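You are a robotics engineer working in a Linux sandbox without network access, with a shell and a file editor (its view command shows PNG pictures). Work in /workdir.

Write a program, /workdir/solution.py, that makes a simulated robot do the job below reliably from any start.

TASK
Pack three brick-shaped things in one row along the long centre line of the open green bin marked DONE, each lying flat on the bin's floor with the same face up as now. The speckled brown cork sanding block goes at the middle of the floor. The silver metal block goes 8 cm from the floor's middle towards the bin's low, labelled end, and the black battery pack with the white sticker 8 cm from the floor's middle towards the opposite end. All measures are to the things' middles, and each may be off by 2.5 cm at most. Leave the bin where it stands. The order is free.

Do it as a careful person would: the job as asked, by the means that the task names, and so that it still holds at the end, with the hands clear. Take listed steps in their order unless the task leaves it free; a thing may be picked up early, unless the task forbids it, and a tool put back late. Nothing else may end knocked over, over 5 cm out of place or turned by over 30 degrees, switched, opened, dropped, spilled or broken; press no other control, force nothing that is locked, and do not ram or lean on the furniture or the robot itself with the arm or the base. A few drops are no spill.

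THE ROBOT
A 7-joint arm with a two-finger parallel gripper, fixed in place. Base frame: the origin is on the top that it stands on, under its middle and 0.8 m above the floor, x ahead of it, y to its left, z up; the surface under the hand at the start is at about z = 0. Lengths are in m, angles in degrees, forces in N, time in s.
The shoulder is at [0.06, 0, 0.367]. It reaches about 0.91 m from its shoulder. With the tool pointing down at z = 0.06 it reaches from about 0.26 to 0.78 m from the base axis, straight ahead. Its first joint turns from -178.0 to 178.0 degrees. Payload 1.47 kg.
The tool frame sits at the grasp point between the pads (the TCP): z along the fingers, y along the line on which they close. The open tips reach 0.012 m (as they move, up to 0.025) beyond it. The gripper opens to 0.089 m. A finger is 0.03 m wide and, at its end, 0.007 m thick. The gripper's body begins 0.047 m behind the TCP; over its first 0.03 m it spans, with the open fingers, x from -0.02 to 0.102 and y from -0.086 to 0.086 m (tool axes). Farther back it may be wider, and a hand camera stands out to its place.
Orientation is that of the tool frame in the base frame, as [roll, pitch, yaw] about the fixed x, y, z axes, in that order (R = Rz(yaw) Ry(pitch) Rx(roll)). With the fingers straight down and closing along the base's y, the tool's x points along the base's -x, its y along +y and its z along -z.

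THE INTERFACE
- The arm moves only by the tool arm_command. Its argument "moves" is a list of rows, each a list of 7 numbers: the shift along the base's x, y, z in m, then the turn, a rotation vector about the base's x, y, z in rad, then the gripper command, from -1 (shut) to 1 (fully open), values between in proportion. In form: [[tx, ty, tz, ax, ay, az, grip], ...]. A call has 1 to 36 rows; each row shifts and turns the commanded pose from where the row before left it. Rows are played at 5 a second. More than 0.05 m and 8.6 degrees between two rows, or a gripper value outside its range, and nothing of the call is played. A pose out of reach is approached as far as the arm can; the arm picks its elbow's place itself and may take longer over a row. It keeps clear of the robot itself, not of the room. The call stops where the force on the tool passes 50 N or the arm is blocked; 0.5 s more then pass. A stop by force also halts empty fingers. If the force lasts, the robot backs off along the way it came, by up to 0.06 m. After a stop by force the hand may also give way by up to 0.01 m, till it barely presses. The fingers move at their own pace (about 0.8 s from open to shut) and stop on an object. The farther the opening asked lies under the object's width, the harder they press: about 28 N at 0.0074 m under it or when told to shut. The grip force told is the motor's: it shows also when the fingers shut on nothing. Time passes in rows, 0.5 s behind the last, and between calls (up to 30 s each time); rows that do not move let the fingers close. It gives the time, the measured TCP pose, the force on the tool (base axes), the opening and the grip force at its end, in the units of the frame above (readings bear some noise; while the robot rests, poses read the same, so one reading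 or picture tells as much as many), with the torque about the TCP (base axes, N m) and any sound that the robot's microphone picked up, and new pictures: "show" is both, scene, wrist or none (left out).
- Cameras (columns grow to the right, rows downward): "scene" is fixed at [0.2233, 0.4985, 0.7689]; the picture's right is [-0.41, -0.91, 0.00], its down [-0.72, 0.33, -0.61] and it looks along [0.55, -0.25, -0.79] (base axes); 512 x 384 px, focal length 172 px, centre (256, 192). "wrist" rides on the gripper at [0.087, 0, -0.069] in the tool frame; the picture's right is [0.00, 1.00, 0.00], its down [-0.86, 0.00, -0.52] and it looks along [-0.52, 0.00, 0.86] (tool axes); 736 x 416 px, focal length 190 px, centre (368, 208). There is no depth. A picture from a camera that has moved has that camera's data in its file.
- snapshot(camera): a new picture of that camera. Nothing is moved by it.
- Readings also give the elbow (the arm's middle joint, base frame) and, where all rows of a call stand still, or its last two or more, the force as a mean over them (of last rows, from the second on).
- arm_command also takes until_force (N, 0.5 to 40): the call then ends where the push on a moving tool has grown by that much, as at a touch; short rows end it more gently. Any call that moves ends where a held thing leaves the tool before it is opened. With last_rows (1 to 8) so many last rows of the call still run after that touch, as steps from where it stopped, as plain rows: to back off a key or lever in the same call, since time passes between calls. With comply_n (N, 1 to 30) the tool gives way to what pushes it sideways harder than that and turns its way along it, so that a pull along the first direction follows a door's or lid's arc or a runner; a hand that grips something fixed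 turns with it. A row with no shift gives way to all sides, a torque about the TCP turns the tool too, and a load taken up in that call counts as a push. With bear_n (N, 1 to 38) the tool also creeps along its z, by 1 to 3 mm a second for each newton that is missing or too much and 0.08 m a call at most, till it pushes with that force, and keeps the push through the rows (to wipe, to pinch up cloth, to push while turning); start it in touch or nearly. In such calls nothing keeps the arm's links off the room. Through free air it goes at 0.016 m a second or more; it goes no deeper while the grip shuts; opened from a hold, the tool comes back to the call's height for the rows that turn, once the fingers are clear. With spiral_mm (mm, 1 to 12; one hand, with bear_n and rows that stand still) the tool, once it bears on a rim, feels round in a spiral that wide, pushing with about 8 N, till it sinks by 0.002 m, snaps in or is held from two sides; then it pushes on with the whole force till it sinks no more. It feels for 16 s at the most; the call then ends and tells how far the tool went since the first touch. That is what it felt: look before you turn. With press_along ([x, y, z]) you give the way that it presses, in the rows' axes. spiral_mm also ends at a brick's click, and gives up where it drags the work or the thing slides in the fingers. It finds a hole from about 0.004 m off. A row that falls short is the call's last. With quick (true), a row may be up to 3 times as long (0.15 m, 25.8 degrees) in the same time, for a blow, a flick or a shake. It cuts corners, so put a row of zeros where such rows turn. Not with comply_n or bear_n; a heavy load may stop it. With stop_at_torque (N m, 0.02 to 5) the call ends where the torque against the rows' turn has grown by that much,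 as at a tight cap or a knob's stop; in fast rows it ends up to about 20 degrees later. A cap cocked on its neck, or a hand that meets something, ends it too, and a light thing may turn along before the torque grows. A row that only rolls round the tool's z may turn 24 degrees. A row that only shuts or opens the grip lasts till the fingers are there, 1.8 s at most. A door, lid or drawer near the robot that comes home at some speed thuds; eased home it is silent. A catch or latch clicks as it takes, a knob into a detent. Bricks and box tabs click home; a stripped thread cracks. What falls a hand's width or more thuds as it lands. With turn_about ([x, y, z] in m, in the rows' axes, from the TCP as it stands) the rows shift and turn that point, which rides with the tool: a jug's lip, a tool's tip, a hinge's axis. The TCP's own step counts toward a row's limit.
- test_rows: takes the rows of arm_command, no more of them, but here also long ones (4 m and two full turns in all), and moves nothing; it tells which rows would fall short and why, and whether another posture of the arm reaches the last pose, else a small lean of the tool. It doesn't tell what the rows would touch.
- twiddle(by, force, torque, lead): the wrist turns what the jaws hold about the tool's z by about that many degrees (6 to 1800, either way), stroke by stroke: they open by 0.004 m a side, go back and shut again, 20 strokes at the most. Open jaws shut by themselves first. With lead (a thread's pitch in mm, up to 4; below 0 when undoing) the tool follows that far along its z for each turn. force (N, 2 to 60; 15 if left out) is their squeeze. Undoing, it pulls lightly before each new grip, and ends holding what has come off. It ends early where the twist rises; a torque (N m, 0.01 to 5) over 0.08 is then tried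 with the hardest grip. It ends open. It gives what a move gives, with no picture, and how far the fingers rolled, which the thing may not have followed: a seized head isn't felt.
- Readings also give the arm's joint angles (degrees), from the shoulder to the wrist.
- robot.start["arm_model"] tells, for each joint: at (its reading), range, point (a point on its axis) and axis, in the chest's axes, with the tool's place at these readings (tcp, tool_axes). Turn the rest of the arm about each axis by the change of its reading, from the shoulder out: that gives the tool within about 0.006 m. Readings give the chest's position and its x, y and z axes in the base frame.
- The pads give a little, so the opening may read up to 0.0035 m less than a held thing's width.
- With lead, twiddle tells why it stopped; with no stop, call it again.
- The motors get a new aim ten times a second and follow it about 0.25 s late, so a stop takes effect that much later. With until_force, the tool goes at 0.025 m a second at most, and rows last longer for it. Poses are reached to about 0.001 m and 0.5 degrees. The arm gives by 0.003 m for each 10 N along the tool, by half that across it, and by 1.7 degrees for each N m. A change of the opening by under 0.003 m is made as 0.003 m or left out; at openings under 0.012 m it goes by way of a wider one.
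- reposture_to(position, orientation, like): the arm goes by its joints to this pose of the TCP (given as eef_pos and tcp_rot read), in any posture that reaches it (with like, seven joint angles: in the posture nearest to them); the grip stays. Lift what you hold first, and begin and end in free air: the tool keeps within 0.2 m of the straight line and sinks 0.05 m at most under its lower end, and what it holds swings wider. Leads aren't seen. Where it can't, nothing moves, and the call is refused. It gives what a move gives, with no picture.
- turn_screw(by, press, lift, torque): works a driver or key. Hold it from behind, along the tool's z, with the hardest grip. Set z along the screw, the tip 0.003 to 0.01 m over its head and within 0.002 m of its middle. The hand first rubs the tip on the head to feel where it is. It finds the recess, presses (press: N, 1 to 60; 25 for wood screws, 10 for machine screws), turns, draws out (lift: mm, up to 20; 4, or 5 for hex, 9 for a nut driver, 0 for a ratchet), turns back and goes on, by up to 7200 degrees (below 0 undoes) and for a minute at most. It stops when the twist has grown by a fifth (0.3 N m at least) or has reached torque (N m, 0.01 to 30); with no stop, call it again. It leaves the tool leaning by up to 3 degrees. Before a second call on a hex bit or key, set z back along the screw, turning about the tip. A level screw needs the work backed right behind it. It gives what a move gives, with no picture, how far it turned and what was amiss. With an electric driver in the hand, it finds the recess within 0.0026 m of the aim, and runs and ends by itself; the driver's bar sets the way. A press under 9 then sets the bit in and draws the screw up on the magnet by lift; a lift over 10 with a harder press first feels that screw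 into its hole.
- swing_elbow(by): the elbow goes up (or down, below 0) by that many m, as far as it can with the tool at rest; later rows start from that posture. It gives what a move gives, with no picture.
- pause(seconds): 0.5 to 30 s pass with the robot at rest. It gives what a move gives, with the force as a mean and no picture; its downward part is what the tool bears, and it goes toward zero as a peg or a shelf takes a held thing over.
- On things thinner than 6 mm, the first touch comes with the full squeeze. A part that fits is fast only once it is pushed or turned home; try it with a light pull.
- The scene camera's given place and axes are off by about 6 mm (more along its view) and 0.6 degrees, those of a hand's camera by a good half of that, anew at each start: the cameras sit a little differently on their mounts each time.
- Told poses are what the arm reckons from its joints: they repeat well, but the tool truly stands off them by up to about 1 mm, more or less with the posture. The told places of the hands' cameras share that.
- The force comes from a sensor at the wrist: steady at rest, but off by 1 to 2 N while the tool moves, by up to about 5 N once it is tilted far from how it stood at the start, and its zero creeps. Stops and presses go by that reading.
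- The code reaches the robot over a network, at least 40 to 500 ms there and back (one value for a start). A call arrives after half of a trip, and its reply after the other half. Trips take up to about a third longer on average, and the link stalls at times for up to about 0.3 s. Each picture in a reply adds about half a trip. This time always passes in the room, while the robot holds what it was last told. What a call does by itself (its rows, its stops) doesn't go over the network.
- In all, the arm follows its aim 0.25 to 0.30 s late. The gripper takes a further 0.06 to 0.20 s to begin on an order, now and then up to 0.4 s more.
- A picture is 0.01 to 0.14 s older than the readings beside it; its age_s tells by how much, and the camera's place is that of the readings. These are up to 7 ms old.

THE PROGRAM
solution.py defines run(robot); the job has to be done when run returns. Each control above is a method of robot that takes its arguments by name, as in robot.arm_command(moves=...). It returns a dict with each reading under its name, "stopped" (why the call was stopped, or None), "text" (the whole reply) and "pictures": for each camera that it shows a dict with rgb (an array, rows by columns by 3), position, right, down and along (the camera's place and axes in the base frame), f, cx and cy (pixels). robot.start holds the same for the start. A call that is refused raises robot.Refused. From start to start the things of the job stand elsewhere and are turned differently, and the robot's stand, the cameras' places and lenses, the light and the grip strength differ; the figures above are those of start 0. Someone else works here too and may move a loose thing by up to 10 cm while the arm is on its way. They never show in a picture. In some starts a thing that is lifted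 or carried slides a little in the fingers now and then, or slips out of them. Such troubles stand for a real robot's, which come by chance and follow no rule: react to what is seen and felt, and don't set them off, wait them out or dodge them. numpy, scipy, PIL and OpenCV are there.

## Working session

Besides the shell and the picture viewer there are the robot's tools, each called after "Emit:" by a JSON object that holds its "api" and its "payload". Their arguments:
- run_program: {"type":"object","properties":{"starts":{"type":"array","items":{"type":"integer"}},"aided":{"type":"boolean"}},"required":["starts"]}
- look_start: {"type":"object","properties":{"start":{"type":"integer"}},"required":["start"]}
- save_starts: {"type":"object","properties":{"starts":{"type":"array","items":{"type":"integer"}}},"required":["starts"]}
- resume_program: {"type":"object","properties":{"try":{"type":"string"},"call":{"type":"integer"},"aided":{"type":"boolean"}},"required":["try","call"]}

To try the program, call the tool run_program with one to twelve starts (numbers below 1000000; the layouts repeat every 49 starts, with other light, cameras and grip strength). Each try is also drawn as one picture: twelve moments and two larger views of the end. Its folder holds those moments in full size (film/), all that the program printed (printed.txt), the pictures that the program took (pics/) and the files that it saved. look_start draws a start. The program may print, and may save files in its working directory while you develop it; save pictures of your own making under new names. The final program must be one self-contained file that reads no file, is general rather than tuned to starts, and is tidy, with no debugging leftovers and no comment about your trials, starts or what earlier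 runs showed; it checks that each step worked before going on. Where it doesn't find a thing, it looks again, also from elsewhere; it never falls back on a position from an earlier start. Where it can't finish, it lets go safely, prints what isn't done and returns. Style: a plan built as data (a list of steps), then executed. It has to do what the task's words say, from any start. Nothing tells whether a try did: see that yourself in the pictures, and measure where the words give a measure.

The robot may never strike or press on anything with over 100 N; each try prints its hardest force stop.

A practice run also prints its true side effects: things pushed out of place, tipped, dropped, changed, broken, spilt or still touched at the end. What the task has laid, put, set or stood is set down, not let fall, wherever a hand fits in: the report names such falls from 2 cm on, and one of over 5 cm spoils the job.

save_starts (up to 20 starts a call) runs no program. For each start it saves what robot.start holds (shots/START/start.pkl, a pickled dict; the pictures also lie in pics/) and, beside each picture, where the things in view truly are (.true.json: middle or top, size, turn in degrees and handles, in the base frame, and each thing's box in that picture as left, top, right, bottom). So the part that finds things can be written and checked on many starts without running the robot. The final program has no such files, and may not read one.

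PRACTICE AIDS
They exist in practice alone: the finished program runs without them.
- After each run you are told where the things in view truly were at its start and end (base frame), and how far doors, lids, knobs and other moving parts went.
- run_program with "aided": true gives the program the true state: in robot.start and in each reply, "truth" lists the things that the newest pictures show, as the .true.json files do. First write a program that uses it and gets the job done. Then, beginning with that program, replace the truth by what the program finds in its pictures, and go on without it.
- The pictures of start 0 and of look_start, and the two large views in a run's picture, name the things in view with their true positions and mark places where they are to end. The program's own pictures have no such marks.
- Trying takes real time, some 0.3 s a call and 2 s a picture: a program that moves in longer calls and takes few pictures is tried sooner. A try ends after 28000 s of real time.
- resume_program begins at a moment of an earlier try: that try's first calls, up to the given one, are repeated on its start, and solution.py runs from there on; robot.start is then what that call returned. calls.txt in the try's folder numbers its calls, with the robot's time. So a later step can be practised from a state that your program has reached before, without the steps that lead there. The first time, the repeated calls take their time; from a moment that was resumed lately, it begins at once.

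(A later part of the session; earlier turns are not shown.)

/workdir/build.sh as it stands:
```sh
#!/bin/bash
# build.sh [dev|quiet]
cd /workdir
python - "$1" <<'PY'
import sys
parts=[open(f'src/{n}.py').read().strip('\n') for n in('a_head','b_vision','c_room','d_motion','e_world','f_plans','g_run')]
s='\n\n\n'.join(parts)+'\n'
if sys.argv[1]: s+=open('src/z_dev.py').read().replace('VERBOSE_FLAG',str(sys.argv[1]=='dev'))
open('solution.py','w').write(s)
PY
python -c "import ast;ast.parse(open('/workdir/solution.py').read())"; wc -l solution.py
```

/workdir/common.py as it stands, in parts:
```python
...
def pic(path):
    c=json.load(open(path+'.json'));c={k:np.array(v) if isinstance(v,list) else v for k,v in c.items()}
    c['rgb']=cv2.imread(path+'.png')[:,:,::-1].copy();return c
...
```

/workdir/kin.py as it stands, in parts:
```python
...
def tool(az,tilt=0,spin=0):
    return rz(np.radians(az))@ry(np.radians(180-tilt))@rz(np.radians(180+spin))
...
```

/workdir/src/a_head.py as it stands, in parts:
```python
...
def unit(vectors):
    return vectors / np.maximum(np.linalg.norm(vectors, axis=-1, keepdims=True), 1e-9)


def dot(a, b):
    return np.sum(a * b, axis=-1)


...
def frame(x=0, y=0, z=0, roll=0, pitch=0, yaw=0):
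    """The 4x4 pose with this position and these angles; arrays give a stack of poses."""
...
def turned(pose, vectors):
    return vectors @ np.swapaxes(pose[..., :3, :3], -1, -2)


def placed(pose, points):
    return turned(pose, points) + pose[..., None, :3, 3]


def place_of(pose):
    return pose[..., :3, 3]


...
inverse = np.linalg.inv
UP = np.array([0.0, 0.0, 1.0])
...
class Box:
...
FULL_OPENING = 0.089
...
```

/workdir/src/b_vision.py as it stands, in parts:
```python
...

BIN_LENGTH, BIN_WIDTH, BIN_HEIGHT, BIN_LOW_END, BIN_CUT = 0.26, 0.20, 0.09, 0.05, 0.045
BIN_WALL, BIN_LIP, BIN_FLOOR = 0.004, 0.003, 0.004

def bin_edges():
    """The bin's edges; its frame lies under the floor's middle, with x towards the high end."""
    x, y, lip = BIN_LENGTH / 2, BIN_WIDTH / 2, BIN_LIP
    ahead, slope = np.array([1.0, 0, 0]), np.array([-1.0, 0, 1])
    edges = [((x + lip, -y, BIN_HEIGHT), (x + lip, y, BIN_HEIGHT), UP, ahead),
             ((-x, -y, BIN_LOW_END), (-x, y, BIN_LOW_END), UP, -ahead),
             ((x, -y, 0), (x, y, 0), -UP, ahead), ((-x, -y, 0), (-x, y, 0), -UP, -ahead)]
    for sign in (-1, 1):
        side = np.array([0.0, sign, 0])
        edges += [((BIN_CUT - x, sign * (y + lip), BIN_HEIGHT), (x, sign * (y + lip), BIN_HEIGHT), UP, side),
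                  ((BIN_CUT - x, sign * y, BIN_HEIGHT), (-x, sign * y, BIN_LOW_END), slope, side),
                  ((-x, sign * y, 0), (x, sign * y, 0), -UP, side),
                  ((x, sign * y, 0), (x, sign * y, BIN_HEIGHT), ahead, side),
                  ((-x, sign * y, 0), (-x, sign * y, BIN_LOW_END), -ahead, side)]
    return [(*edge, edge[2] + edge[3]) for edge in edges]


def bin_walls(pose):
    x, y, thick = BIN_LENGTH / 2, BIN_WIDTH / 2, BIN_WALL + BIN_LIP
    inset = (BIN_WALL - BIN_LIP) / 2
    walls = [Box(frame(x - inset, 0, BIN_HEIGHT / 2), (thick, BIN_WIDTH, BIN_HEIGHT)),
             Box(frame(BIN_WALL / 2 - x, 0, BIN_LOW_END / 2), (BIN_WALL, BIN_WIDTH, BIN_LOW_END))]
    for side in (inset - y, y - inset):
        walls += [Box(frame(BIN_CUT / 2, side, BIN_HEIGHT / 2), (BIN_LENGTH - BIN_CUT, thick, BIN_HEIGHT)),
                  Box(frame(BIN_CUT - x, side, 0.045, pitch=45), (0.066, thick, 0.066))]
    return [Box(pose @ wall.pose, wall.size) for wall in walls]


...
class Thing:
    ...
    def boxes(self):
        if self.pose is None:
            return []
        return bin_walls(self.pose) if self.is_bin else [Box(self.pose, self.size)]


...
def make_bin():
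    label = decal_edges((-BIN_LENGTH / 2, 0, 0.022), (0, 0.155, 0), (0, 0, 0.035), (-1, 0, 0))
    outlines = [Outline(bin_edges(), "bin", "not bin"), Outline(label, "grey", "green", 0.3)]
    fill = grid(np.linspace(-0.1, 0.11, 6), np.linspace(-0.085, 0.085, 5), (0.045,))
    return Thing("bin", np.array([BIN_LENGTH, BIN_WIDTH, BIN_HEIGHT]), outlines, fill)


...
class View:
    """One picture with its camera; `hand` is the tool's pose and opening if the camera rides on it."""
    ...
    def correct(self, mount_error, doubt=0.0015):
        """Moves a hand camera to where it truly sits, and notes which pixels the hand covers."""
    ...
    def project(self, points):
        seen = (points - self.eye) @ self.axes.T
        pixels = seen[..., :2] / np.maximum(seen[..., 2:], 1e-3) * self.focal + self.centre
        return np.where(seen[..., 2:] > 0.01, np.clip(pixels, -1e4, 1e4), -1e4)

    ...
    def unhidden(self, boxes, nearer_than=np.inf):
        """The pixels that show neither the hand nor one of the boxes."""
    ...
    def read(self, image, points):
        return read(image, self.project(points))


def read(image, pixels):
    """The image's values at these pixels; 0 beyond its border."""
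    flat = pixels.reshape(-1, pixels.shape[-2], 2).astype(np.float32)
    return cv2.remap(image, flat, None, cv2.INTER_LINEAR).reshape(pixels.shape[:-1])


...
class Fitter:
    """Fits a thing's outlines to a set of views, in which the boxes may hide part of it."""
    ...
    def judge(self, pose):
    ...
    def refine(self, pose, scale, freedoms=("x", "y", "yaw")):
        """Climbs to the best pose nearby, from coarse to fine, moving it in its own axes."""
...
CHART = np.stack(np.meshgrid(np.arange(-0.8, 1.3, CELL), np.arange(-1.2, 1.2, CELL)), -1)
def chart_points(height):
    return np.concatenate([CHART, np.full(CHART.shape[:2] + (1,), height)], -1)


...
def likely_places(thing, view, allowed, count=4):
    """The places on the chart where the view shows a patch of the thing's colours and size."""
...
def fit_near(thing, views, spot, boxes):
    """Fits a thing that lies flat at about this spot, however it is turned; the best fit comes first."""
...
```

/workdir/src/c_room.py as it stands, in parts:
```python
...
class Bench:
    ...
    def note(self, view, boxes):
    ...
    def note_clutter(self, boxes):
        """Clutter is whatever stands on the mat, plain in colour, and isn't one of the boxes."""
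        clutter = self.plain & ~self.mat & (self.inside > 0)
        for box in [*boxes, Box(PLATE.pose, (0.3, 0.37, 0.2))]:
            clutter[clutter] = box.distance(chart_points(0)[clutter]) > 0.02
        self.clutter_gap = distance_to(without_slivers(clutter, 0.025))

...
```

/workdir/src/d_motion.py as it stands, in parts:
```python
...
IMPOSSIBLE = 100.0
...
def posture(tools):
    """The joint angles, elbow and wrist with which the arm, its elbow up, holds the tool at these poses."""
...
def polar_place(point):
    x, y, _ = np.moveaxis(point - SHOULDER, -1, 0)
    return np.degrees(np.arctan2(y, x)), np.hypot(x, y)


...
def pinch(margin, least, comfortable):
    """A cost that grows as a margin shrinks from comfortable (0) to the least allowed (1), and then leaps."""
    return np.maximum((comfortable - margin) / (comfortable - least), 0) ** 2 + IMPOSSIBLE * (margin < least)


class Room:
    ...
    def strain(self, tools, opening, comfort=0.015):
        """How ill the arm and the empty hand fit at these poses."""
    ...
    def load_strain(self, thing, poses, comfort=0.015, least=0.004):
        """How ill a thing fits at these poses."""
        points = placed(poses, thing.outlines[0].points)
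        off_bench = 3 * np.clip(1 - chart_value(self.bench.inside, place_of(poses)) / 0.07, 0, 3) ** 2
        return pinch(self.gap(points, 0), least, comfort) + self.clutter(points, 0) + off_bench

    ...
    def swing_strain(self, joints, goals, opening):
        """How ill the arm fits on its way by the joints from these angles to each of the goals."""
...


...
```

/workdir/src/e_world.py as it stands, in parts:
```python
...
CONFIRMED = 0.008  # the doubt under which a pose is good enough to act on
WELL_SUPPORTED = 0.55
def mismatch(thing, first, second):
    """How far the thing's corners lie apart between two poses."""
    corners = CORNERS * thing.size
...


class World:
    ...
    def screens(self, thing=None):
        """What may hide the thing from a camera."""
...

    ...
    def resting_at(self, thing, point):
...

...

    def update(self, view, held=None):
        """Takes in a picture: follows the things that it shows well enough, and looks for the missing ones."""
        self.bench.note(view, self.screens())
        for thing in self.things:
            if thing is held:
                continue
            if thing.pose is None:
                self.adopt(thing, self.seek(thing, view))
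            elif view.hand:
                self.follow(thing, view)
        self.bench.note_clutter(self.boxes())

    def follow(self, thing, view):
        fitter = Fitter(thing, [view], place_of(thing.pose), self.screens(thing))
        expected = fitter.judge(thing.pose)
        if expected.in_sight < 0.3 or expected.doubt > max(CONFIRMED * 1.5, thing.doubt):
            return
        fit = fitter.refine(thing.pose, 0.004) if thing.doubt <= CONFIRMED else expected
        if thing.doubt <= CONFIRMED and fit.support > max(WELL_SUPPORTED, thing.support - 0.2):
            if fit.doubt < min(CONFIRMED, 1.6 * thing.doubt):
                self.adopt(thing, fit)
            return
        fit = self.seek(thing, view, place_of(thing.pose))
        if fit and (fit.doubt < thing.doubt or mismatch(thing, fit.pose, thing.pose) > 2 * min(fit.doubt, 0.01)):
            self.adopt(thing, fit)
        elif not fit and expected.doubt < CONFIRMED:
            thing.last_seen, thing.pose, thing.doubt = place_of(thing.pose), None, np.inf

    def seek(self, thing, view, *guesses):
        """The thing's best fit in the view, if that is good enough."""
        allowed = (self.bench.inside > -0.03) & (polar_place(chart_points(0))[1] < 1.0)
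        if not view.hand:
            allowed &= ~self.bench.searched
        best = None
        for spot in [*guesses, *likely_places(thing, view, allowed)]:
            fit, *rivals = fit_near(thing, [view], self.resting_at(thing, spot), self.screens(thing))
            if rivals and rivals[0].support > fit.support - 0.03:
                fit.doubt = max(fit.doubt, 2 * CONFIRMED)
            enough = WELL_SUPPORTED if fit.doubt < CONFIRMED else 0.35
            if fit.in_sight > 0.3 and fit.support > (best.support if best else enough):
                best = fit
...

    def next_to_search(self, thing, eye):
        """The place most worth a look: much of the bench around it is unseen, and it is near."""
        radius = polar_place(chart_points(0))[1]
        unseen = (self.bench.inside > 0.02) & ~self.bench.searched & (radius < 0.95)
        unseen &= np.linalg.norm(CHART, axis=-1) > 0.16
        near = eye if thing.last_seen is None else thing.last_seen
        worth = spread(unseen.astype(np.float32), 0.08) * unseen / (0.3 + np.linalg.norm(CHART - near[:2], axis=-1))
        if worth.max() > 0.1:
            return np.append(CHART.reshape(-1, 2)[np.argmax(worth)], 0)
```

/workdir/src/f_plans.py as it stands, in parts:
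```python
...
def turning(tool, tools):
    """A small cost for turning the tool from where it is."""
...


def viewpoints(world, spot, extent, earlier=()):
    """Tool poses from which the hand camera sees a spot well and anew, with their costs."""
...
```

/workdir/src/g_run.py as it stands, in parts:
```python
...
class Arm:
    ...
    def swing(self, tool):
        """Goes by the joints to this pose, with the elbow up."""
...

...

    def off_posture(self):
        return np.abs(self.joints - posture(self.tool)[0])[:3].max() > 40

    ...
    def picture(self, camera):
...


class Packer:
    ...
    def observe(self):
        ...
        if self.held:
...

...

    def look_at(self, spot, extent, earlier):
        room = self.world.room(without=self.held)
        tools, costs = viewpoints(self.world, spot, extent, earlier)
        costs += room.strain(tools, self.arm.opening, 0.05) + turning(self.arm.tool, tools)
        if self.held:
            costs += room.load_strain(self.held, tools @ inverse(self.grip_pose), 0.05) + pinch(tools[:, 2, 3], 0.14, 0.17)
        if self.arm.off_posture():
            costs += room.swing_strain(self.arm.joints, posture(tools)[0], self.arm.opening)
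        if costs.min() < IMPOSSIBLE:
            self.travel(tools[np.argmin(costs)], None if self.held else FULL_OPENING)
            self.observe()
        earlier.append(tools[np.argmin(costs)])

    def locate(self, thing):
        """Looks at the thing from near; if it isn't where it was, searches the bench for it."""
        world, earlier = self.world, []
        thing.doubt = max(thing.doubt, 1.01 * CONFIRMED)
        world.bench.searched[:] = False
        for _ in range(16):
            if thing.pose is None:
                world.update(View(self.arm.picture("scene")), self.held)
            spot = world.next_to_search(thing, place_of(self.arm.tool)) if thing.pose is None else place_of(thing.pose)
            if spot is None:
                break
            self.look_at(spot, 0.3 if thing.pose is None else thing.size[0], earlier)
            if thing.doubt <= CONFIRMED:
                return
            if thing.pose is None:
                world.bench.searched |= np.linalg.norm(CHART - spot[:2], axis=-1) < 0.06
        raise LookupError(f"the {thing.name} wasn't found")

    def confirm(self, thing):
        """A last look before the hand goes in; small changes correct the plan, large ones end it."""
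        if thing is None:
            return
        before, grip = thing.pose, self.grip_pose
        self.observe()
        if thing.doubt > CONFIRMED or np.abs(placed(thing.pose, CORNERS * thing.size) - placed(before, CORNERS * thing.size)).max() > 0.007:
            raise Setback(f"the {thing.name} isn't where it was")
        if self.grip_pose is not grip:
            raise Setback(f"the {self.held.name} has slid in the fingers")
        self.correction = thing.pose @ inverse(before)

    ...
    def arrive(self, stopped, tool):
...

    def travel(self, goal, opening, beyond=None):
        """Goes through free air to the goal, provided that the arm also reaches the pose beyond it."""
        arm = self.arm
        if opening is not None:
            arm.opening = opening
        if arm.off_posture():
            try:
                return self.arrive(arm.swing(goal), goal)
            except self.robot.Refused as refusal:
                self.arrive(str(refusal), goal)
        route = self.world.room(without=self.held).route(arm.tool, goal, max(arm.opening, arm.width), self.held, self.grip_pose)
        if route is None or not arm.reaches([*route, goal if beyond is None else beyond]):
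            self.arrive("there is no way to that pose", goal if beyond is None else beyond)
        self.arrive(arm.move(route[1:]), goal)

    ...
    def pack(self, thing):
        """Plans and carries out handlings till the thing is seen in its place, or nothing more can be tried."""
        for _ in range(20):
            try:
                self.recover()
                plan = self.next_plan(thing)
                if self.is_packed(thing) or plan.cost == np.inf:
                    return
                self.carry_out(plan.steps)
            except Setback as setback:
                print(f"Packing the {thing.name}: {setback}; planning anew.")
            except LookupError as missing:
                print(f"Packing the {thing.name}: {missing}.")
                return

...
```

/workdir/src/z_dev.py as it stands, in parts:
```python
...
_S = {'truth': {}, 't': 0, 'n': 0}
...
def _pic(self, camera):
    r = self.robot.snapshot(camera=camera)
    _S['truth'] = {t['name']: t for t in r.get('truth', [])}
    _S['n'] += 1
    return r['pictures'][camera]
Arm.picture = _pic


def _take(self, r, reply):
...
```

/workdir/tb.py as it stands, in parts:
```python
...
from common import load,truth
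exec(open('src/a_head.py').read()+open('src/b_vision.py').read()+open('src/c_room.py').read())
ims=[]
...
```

View /workdir/runs/008_start1/film.png

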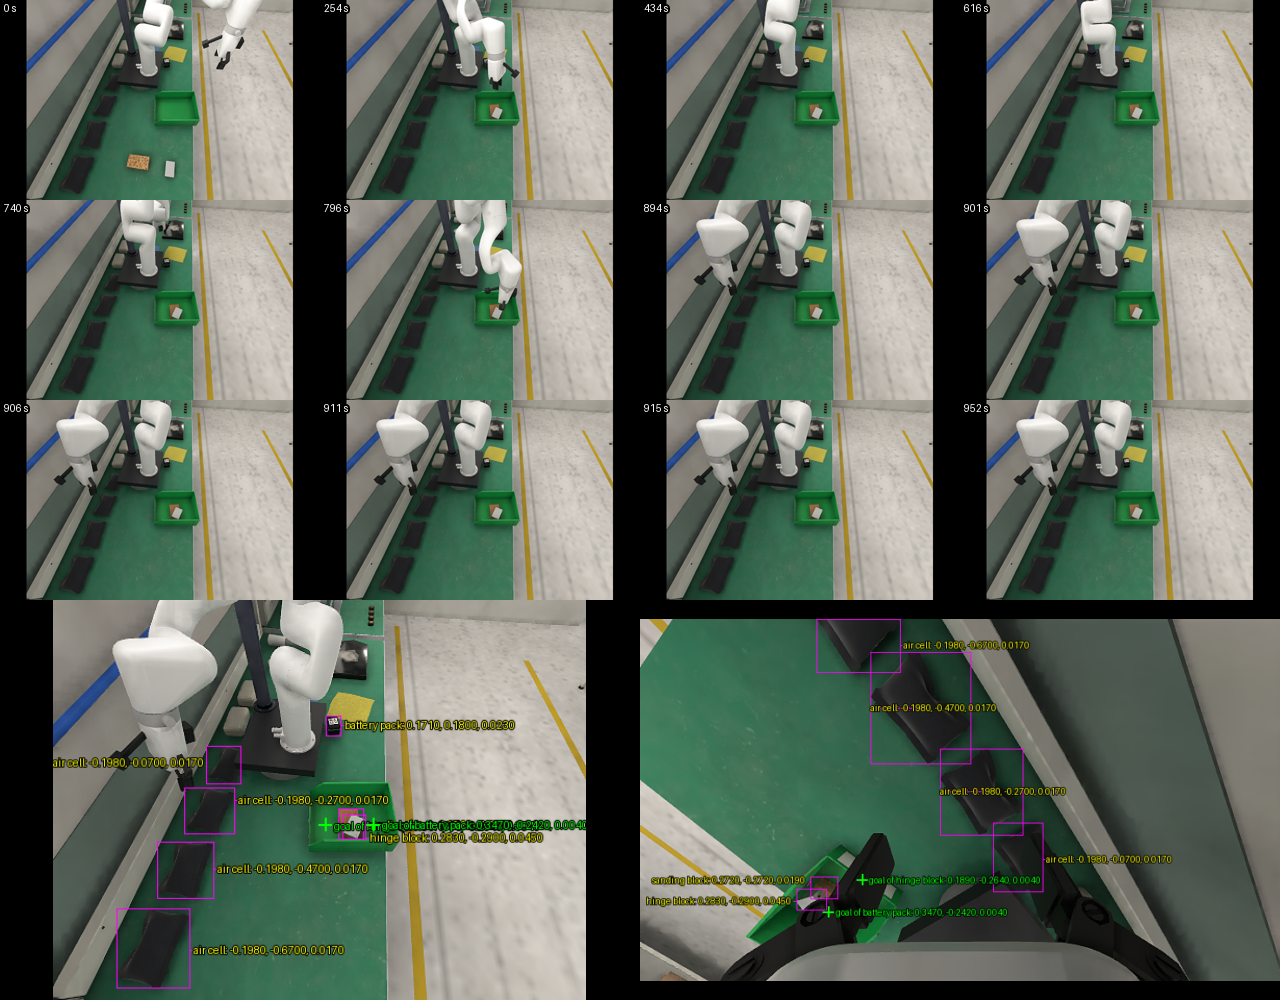

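```bash
cd /workdir; cut -c1-200 runs/008_start1/printed.txt | sed -n 91,125p; head -60 runs/008_start1/calls.txt | cut -c1-220; ls runs/008_start1/pics | head -40
```

```text
  grip w 0.0448 of 0.045 21.0 F [0.4, 1.0, -0.3]
t225 PLAN silver 0.4 deliver [ -65.35    0.29    0.04    0.1    -0.03 -106.09]
  t229 at [ -65.35    0.29    0.16    0.1    -0.03 -106.09] dq [ 28.  -2. -32.  -0. -17.   1.  12.] mount [-1.6  2.   5.1]
    pic26 W | bin -- | cor d3 s0.77 e(-0,3,0)-0 TILT180 | sil d3 s0.73 e(-1,0,0)-1 | bat --
Packing the silver block: the bin isn't where it was; planning anew.
    pic27 S | bin d19 s0.67 e(-5,4)0 | cor d3 s0.77 e(-0,3,0)-0 TILT180 | sil d3 s0.73 e(-1,0,0)-1 | bat d48 s0.36 e(-372,254,-1)-81
  t234 at [ -55.95    0.3     0.24   -0.      0.   -129.95] dq [ 19.  -1. -19.  -0. -12.   1.   9.] mount [-1.6  2.   5.1]
    pic28 W | bin d6 s0.76 e(0,-0)-0 | cor d3 s0.77 e(-0,3,0)-0 TILT180 | sil d3 s0.73 e(-2,0,3)-0 | bat d48 s0.36 e(-372,254,-1)-81
t236 PLAN silver 0.7 deliver [ -63.74    0.29    0.04    0.72    1.83 -108.19]
  t239 at [ -63.74    0.29    0.16    0.72    1.83 -108.19] dq [ 28.  -2. -32.  -0. -17.   1.  12.] mount [-1.6  2.   5.1]
    pic29 W | bin -- | cor d3 s0.77 e(-0,3,0)-0 TILT180 | sil d3 s0.73 e(-2,-0,2)-0 TILT3 | bat d48 s0.36 e(-372,254,-1)-81
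Packing the silver block: the bin isn't where it was; planning anew.
    pic30 S | bin d19 s0.71 e(-5,4)0 | cor d3 s0.77 e(-0,3,0)-0 TILT180 | sil d3 s0.73 e(-2,-0,2)-0 TILT3 | bat d48 s0.36 e(-372,254,-1)-81
      stop: stopped in row 20: the held thing left the tool; the commanded pose is [0.252, -0.2555, 0.1645] F [-0.5, 0.8, -0.8] w 0.0296
Packing the silver block: the silver block slipped out of the fingers; planning anew.
  t251 at [-47.53   0.29   0.24  14.98  -0.85  23.81] dq [-1.  0.  1.  0.  1. -0. -1.] mount [-1.6  2.   5.1]
    pic31 W | bin d5 s0.64 e(-6,0)-0 | cor -- | sil -- | bat d48 s0.36 e(-372,254,-1)-81
    pic32 S | bin d5 s0.64 e(-6,0)-0 | cor -- | sil d20 s0.38 e(6,25,-30)5 | bat d48 s0.36 e(-372,254,-1)-81
  t256 at [-50.42   0.34   0.12   0.     0.    28.23] dq [ 3.  0. -3. -0.  0. -0. -0.] mount [-1.6  2.   5.1]
    pic33 W | bin d4 s0.64 e(19,35)-90 | cor -- | sil -- | bat d48 s0.36 e(-372,254,-1)-81
    pic34 S | bin d4 s0.64 e(19,35)-90 | cor -- | sil d49 s0.45 e(-185,673,-34)16 | bat d48 s0.36 e(-372,254,-1)-81
  t272 at [  85.88    0.42    0.11  -15.      0.39 -136.46] dq [-9.  0.  9. -0. -4.  0.  3.] mount [-1.6  2.   5.1]
    pic35 W | bin d4 s0.64 | cor -- | sil -- | bat d48 s0.36
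    pic36 S | bin d4 s0.64 | cor -- | sil -- | bat d48 s0.36 e(-372,254,-1)-81
  t280 at [  46.07    0.33    0.27  -14.92   -1.52 -129.32] dq [ 7. -0. -7. -0. -1.  0.  1.] mount [-1.6  2.   5.1]
    pic37 W | bin d4 s0.64 | cor -- | sil d11 s0.36 e(126,875,-34)20 | bat d5 s0.61 e(2,2,-1)1
  t286 at [  60.15    0.69    0.12   -0.      0.   -135.93] dq [ 1.  0. -2.  0.  3.  0. -1.] mount [-1.6  2.   5.1]
    pic38 W | bin d4 s0.64 | cor -- | sil -- | bat d5 s0.61 e(2,2,-1)1
    pic39 S | bin d4 s0.64 | cor -- | sil d28 s0.41 e(26,1244,-34)-55 | bat d5 s0.61 e(2,2,-1)1
  t297 at [75.39  0.85  0.19 45.    0.   -0.  ] dq [-11.   2.  19.  -2. -37.   4.  20.] mount [-1.6  2.   5.1]
    pic40 W | bin d4 s0.64 | cor -- | sil -- | bat d5 s0.61 e(2,2,-1)1
    pic41 S | bin d4 s0.64 | cor -- | sil d54 s0.44 e(-250,1101,-34)1 | bat d5 s0.61 e(2,2,-1)1
  t304 at [91.87  0.77  0.11 15.    0.    0.  ] dq [-12.   3.  25.  -1. -30.   3.  11.] mount [-1.6  2.   5.1]
    pic42 W | bin d4 s0.64 | cor -- | sil -- | bat d5 s0.61 e(2,2,-1)1
    pic43 S | bin d4 s0.64 | cor -- | sil -- | bat d5 s0.61 e(2,2,-1)1
1 6.8 s reposture_to
2 8.1 s pause
3 8.4 s snapshot
4 10.3 s snapshot
5 11.0 s test_rows
6 15.0 s arm_command
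7 16.3 s pause
8 16.6 s snapshot
9 17.9 s test_rows
10 20.4 s arm_command
11 21.8 s pause
12 22.1 s snapshot
13 23.7 s arm_command
14 27.3 s arm_command
15 28.7 s arm_command
16 30.5 s arm_command
17 30.9 s test_rows
18 31.7 s arm_command
19 32.1 s test_rows
20 35.9 s arm_command
21 37.2 s pause
22 37.5 s snapshot
23 38.9 s test_rows
24 41.3 s arm_command
25 42.6 s pause
26 42.9 s snapshot
27 44.4 s arm_command
28 48.0 s arm_command
29 49.4 s arm_command
30 51.4 s arm_command
31 51.8 s test_rows
32 56.3 s arm_command
33 56.6 s test_rows
34 58.1 s arm_command
35 59.4 s pause
36 59.6 s snapshot
37 61.3 s test_rows
38 65.7 s arm_command
39 67.0 s pause
40 67.3 s snapshot
41 68.7 s arm_command
42 72.3 s arm_command
43 73.9 s arm_command
44 75.8 s arm_command
45 76.1 s test_rows
46 80.1 s arm_command
47 81.4 s pause
48 81.7 s snapshot
49 82.8 s test_rows
50 84.0 s arm_command
51 85.3 s pause
52 85.6 s snapshot
53 86.3 s test_rows
54 87.5 s arm_command
55 88.8 s pause
56 89.1 s snapshot
57 90.5 s arm_command
58 95.7 s arm_command
59 98.3 s arm_command
60 99.5 s arm_command
000_scene.json
000_scene.png
000_wrist.json
000_wrist.png
004_wrist.json
004_wrist.png
005_scene.json
005_scene.png
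010_wrist.json
010_wrist.png
015_wrist.json
015_wrist.png
027_wrist.json
027_wrist.png
032_wrist.json
032_wrist.png
044_wrist.json
044_wrist.png
049_wrist.json
049_wrist.png
059_wrist.json
059_wrist.png
064_wrist.json
064_wrist.png
068_wrist.json
068_wrist.png
080_wrist.json
080_wrist.png
085_wrist.json
085_wrist.png
095_wrist.json
095_wrist.png
099_wrist.json
099_wrist.png
104_wrist.json
104_wrist.png
114_wrist.json
114_wrist.png
118_wrist.json
118_wrist.png
```

```bash
cd /workdir; cat > dv.py <<'EOF'
# dev: load the program's code and run pictures
import sys,time,glob,json,re
from common import load,truth,pic
exec(''.join(open(f'src/{n}.py').read() for n in('a_head','b_vision','c_room','d_motion','e_world','f_plans')))
np.set_printoptions(suppress=True,precision=3,linewidth=200)
names={'cork sanding block':('sanding block',0),'silver block':('hinge block',0),'battery pack':('battery pack',90),'bin':('parts bin',90)}
def wrist_files(run): return sorted((f[:-4] for f in glob.glob(f'runs/{run}/pics/*_wrist.png')),key=lambda f:int(f.split('/')[-1].split('_')[0]))
def tool_of(c):
    y=c['right'];a=np.radians(31.15);z=c['along']*np.cos(a)-c['down']*np.sin(a);x=np.cross(y,z)
    t=np.eye(4);t[:3,:3]=np.stack([x,y,z],1);t[:3,3]=c['position']-t[:3,:3]@[.0866,0,-.0685];return t
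def wview(f,w=.089,m=(0,0,0)):
    c=pic(f);v=View(c,(tool_of(c),w));v.correct(np.array(m)/1000);v.rgb=c['rgb'];return v
def overlay(v,th,pose,col=(255,0,255),im=None,k=2):
    if im is None: im=cv2.resize(v.rgb[:,:,::-1],None,fx=k,fy=k,interpolation=cv2.INTER_CUBIC)
    for o in th.outlines:
        P=placed(pose,o.points);e=v.eye-P
        c=(dot(turned(pose,o.first),e)>0)!=(dot(turned(pose,o.second),e)>0)
        for p in v.project(P[c]): cv2.circle(im,tuple(((p+.5)*k*16-8).astype(int)),24,col,-1,cv2.LINE_AA,4)
    return im
EOF
cat > t.py <<'EOF'
exec(open('dv.py').read())
F=wrist_files('008_start1');print(len(F))
b=make_bin();pose=frame(.268,-.253,0,yaw=8)
ims=[]
for i in(1,7,10):
    v=wview(F[i],.089,(-1.6,2,5))
    ims.append(np.hstack([overlay(v,b,pose),cv2.cvtColor(cv2.resize((v.maps['bin']*255).astype('u1'),None,fx=2,fy=2),cv2.COLOR_GRAY2BGR)]))
cv2.imwrite('v/a.png',cv2.resize(np.vstack(ims),None,fx=.66,fy=.66,interpolation=cv2.INTER_AREA))
EOF
python t.py
```

```text
87
```

View /workdir/v/a.png

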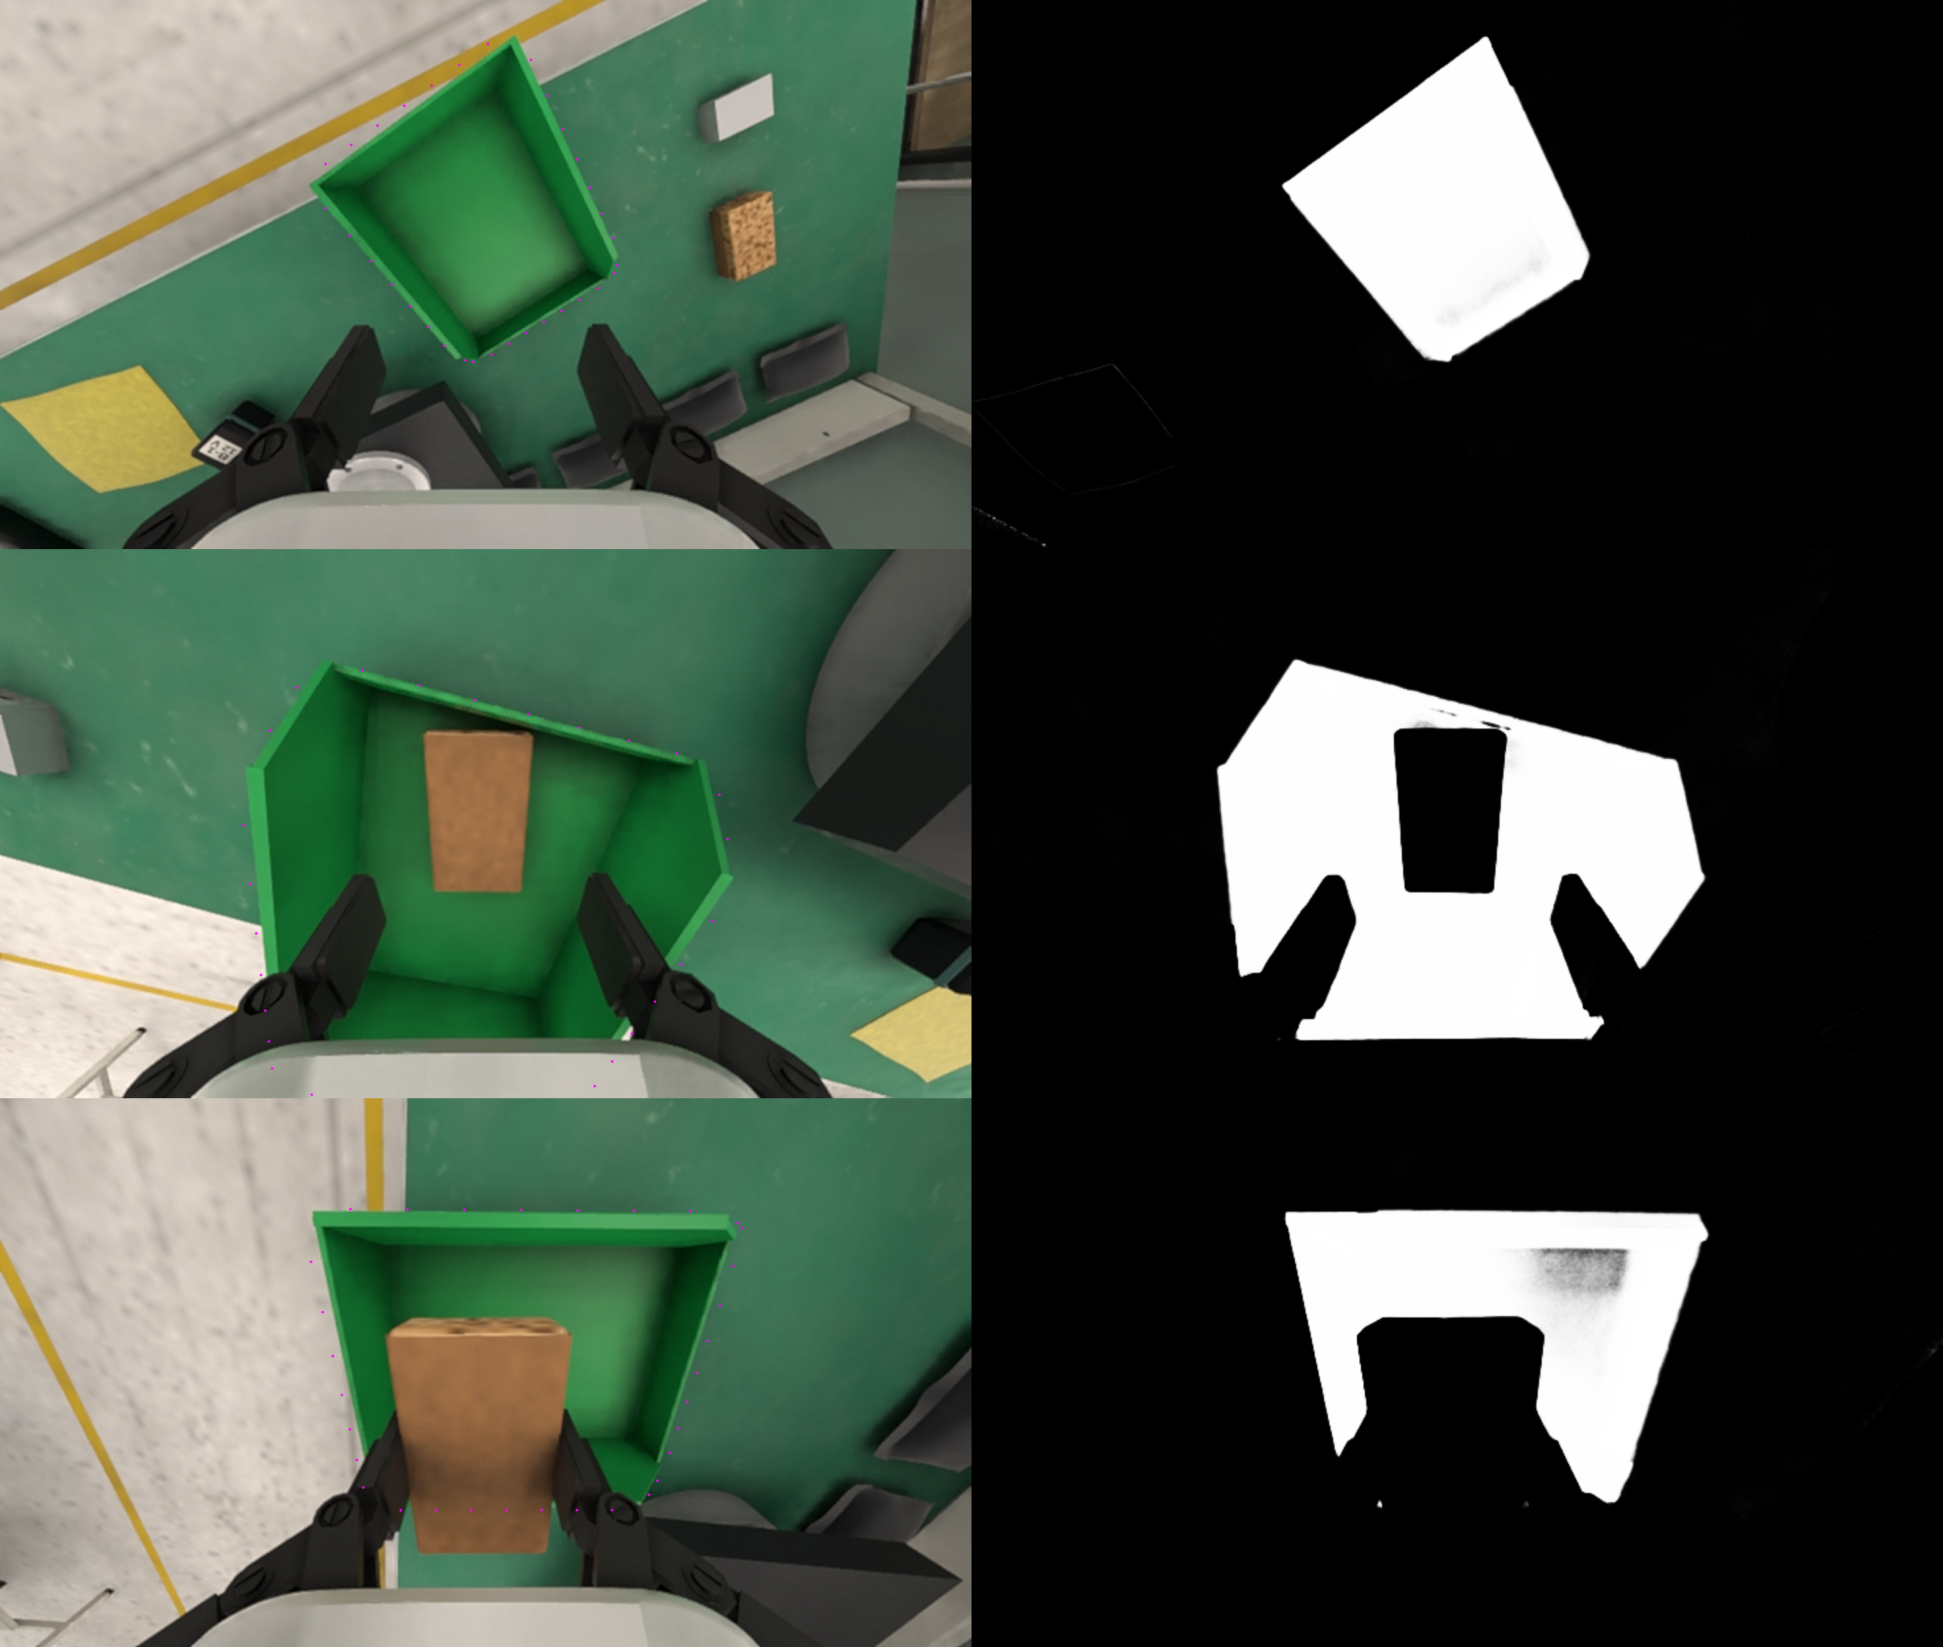

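```bash
cd /workdir; cat > t.py <<'EOF'
exec(open('dv.py').read())
from scipy.optimize import least_squares
F=wrist_files('008_start1')
pose=frame(.268,-.253,0,yaw=8)
V=[wview(f,.089,(0,0,0)) for f in F[1:40]]
def edges(p):
    xh,zh,ys,zs,xl,zl,xc,xb,yb,yc,xs,zc=p[:12];E=[]
    ahead=np.array([1.,0,0]);slope=np.array([-1.,0,1])
    E+=[((xh,-.09,zh),(xh,.09,zh),UP,ahead),((-xl,-.09,zl),(-xl,.09,zl),UP,-ahead),((xb,-.09,0),(xb,.09,0),-UP,ahead),((-xb,-.09,0),(-xb,.09,0),-UP,-ahead)]
    for s in(-1,1):
        side=np.array([0.,s,0])
        E+=[((-.07,s*ys,zs),(.12,s*ys,zs),UP,side),((-xc-.005,s*yc,.085),(-xs+.005,s*yc,zc+.005),slope,side),((-.12,s*yb,0),(.12,s*yb,0),-UP,side)]
    return [(*e,e[2]+e[3]) for e in E]
p0=np.array([.13,.09,.1035,.09,.13,.047,.085,.13,.1,.1,.13,.05,-.0016,.002,.005,0,0,0])
def project(v,p,P):
    t=v.hand[0];eye=v.told_eye+t[:3,:3]@p[12:15];ax=v.axes@Rotation.from_rotvec(t[:3,:3]@p[15:18]).as_matrix().T
    s=(P-eye)@ax.T;return s[:,:2]/np.maximum(s[:,2:],1e-3)*v.focal+v.centre
def pts(p):
    E=np.array(edges(p),float);sh=np.linspace(0,1,12)[None,:,None]
    P=(E[:,None,0]+sh*(E[:,None,1]-E[:,None,0])).reshape(-1,3);r=lambda a:np.repeat(a,12,0)
    return placed(pose,P),turned(pose,r(E[:,2])),turned(pose,r(E[:,3])),turned(pose,r(unit(E[:,1]-E[:,0]))),turned(pose,r(E[:,4]))
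p=p0.copy()
for it in range(3):
    P,n1,n2,d,o=pts(p);obs=[]
    for v in V:
        e=v.eye-P;c=((dot(n1,e)>0)!=(dot(n2,e)>0))&(np.linalg.norm(e,axis=1)<.45)
        px=project(v,p,P);sp=unit(project(v,p,P+1e-3*d)-px);n=sp[:,::-1]*[1,-1];n*=np.sign(dot(n,project(v,p,P+1e-3*o)-px))[:,None]
        ts=np.arange(-7,7.01,.25);Q=px[:,None]+ts[None,:,None]*n[:,None]
        prof=read(v.maps['bin'],Q);ok=c&(prof[:,:6].min(1)>.9)&(prof[:,-6:].max(1)<.1)&(read(v.unhidden([]),Q).min(1)>.9)&(read(v.maps['black'],Q)[:,-8:].max(1)<.5)&(read(v.maps['cork'],Q).max(1)<.3)
        off=prof.sum(1)*.25-7.125
        obs.append((ok,px+off[:,None]*n,n))
    def res(q):
        P=pts(q)[0];return np.concatenate([dot(project(v,q,P)-t,n)[ok] for v,(ok,t,n) in zip(V,obs)]+[(q-p0)*60])
    r=least_squares(res,p,loss='soft_l1',f_scale=.5,x_scale=.001);p=r.x
    print(np.round(p*1000,1),np.std(r.fun),len(r.fun))
cnt=sum(ok.reshape(-1,12).sum(1) for ok,_,_ in obs);print(cnt)
EOF
python t.py
```

```text
[129.3  87.7 103.8  88.2 131.4  42.8  86.6 131.7 100.8 100.   79.8  91.6  -0.9   1.3   2.8  -4.9   3.7   0.4] 0.6579551094529922 865
[129.   88.4 103.8  88.1 131.3  43.3  86.4 131.6 100.1 100.6 129.7  58.4  -0.9   1.9   2.7  -2.6   3.1   0.7] 0.9522713311719542 1020
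[129.   87.9 103.7  87.7 131.2  42.9  86.8 131.4 100.8  99.7  76.9  83.6  -0.9   1.7   3.2  -3.3   2.7   0.7] 0.7025157819668092 985
[168 207   0   7 209 113  77 105  81   0]
```

```bash
cd /workdir; python - <<'EOF'
import re
def sub(f,a,b):
    s=open(f).read();assert a in s,(f,a);open(f,'w').write(s.replace(a,b))
v='src/b_vision.py'
sub(v,"= 0.26, 0.20, 0.09, 0.05, 0.045","= 0.26, 0.20, 0.089, 0.045, 0.044")
sub(v,"0.004, 0.003, 0.004","0.004, 0.0035, 0.004")
sub(v,"((x + lip, -y, BIN_HEIGHT), (x + lip, y, BIN_HEIGHT), UP, ahead)","((x, -y, BIN_HEIGHT), (x, y, BIN_HEIGHT), UP, ahead)")
sub(v,"""    x, y, thick = BIN_LENGTH / 2, BIN_WIDTH / 2, BIN_WALL + BIN_LIP
    inset = (BIN_WALL - BIN_LIP) / 2
    walls = [Box(frame(x - inset, 0, BIN_HEIGHT / 2), (thick, BIN_WIDTH, BIN_HEIGHT)),
             Box(frame(BIN_WALL / 2 - x, 0, BIN_LOW_END / 2), (BIN_WALL, BIN_WIDTH, BIN_LOW_END))]
""","""    x, y, thick = BIN_LENGTH / 2, BIN_WIDTH / 2, BIN_WALL + BIN_LIP
    inset = (BIN_WALL - BIN_LIP) / 2
    walls = [Box(frame(end * (x - BIN_WALL / 2), 0, height / 2), (BIN_WALL, BIN_WIDTH, height))
             for end, height in ((1, BIN_HEIGHT), (-1, BIN_LOW_END + 0.003))]
""")
sub(v,"(0.066, thick, 0.066)","(0.064, thick, 0.064)")
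w='src/e_world.py'
s=open(w).read()
a=s.index("    def update(");b=s.index("    def next_to_search")
s=s[:a]+'''    def update(self, view, held=None):
        """Takes in a picture: follows the things that are known well, and looks for the others."""
        self.bench.note(view, self.screens())
        for thing in self.things:
            if thing is not held and thing.doubt <= CONFIRMED and view.hand:
                self.follow(thing, view)
            elif thing is not held and thing.doubt > CONFIRMED:
                self.seek(thing, view)
        self.bench.note_clutter(self.boxes())

    def follow(self, thing, view):
        fitter = Fitter(thing, [view], place_of(thing.pose), self.screens(thing))
        expected = fitter.judge(thing.pose)
        if expected.in_sight < 0.3 or expected.doubt > CONFIRMED:
            return
        fit = fitter.refine(thing.pose, 0.004)
        if fit.support < WELL_SUPPORTED:
            thing.doubt, thing.support = 2 * CONFIRMED, 0
        elif fit.doubt < 1.6 * thing.doubt or mismatch(thing, fit.pose, thing.pose) > 2 * fit.doubt:
            thing.pose, thing.doubt, thing.support = fit.pose, min(fit.doubt, CONFIRMED), fit.support

    def seek(self, thing, view):
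        """Takes the thing's best fit in the view, if that is better than what is known."""
        allowed = (self.bench.inside > -0.03) & (polar_place(chart_points(0))[1] < 1.0)
        if not view.hand:
            allowed &= ~self.bench.searched
        guesses = [] if thing.pose is None or not view.hand else [place_of(thing.pose)]
        for spot in [*guesses, *likely_places(thing, view, allowed)]:
            fit, *rivals = fit_near(thing, [view], self.resting_at(thing, spot), self.screens(thing))
            unclear = rivals and (rivals[0].support > fit.support - 0.05 or fit.in_sight < 0.6)
            if unclear or fit.support < WELL_SUPPORTED:
                fit.doubt = max(fit.doubt, 2 * CONFIRMED)
            same_place = thing.pose is not None and np.linalg.norm(place_of(fit.pose - thing.pose)) < 0.05
            better = fit.doubt < 0.8 * thing.doubt or fit.doubt < 1.2 * thing.doubt and fit.support > thing.support
            if fit.in_sight > 0.3 and fit.support > 0.4 and (better if same_place else fit.support > thing.support):
                thing.pose, thing.doubt, thing.support = fit.pose, fit.doubt, fit.support

    def forget(self, thing):
        thing.last_seen, thing.pose, thing.doubt, thing.support = place_of(thing.pose), None, np.inf, 0

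'''+s[b:]
open(w,'w').write(s)
g='src/g_run.py'
s=open(g).read()
a=s.index("    def look_at(");b=s.index("    def confirm(")
s=s[:a]+'''    def look_at(self, spot, extent, earlier):
        arm, room = self.arm, self.world.room(without=self.held)
        tools, costs = viewpoints(self.world, spot, extent, earlier)
        costs += room.strain(tools, arm.opening, 0.05) + turning(arm.tool, tools)
        if self.held:
            costs += room.load_strain(self.held, tools @ inverse(self.grip_pose), 0.05) + pinch(tools[:, 2, 3], 0.14, 0.17)
        elif arm.off_posture(20):
            swings = costs + room.swing_strain(arm.joints, posture(tools)[0], arm.opening)
            if swings.min() < IMPOSSIBLE:
                costs = swings
                self.swing(tools[np.argmin(costs)])
        earlier.append(tools[np.argmin(costs)])
        if costs.min() < IMPOSSIBLE:
            self.travel(earlier[-1], None if self.held else FULL_OPENING)
            self.observe()

    def locate(self, thing):
        """Looks at the thing from near; if it isn't where it was, searches the bench for it."""
        world, earlier = self.world, []
        thing.doubt = max(thing.doubt, 2 * CONFIRMED)
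        world.bench.searched[:] = False
        for _ in range(16):
            if thing.pose is None:
                world.update(View(self.arm.picture("scene")), self.held)
            spot = world.next_to_search(thing, place_of(self.arm.tool)) if thing.pose is None else place_of(thing.pose)
            if spot is None:
                break
            thing.support = 0
            self.look_at(spot, 0.3 if thing.pose is None else thing.size[0], earlier)
            if thing.doubt <= CONFIRMED:
                return
            if thing.support == 0:
                world.bench.searched |= np.linalg.norm(CHART - spot[:2], axis=-1) < 0.06
                if thing.pose is not None:
                    world.forget(thing)
        raise LookupError(f"the {thing.name} wasn't found")

'''+s[b:]
s=s.replace("""        if arm.off_posture():
            try:
                return self.arrive(arm.swing(goal), goal)
            except self.robot.Refused as refusal:
                self.arrive(str(refusal), goal)
        route""","""        route""")
s=s.replace("""    def travel(self, goal""","""    def swing(self, goal):
        try:
            self.arrive(self.arm.swing(goal), goal)
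        except self.robot.Refused as refusal:
            self.arrive(str(refusal), goal)

    def travel(self, goal""")
s=s.replace("""    def off_posture(self):
        return np.abs(self.joints - posture(self.tool)[0])[:3].max() > 40""","""    def off_posture(self, degrees):
        return np.abs(self.joints - posture(self.tool)[0])[:3].max() > degrees""")
s=s.replace("for _ in range(20):","for _ in range(12):")
open(g,'w').write(s)
sub('src/z_dev.py',"""    _S['n'] += 1
""","""    _S['n'] += 1
    import json
    with open('views.jsonl', 'a') as f: f.write(json.dumps({'n': _S['n'], 'cam': camera, 'tool': self.tool.tolist(), 'w': self.width, 'truth': _S['truth'], 'pos': list(map(float, r['pictures'][camera]['position'])), 'held': self.opening < self.width - 0.003}) + '\\n')
""")
EOF
./build.sh dev; cat v/tp.txt | awk '$6>3.0 || $4!="pick" && $3!="pick"' | sed -n 1,80p | awk '($4=="pick" && $6>2.5) || ($3=="pick" && $5>2.5) || ($3!="pick" && $4!="pick")' ; grep -c . v/tp.txt; grep -E "NO PLAN|None|unknown|Error" v/tp.txt
```

```text
1395 solution.py
 0 silver  pick     cost   3.0 at R0.83 polar [  0.81  38.73 -10.9  166.73] 0.7s w 0.045 slot [-0.08  0.  ] 180 c 1.0 route 20
 6 cork sa drag     cost   6.3 at R0.78 polar [ 0.77 15.    0.02 90.07] 1.6s move [-0.09  0.  ] 0
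10 cork sa drag     cost   7.3 at R0.78 polar [  0.77  16.03  -8.23 -82.21] 1.4s move [-0.09  0.  ] 0
11 cork sa drag     cost   4.7 at R0.18 polar [  0.19 -23.65 -19.02  36.65] 1.5s move [ 0.075 -0.13 ] 0
15 cork sa push     cost  18.3 at R0.80 polar [ 0.78 24.89  2.38  5.12] 5.7s move [ 0.045 -0.009] -50
15 silver  pick     cost   5.7 at R0.85 polar [  0.82  39.82  -8.16 162.07] 0.8s w 0.045 slot [-0.08  0.  ] 180 c 1.2 route 20
15 battery pick     cost   3.6 at R0.14 polar [   0.15  -19.66   -7.94 -140.34] 0.6s w 0.075 slot [0.08 0.  ] -90 c 0.6 route 16
20 cork sa push     cost  19.2 at R0.84 polar [ 0.8  37.88  3.26  4.18] 3.8s move [0.007 0.033] -48
20 cork sa drag     cost   6.2 at R0.85 polar [ 0.81 44.86 24.92 22.95] 1.4s move [-0.09  0.  ] 0
31 cork sa drag     cost   7.3 at R0.78 polar [   0.77   19.61   15.51 -107.69] 1.5s move [-0.075 -0.13 ] -30
33 cork sa drag     cost  17.7 at R0.23 polar [  0.27 -27.55  12.36 -22.31] 1.9s move [0.13  0.075] 30
33 silver block NO PLAN
157
33 silver block NO PLAN
```

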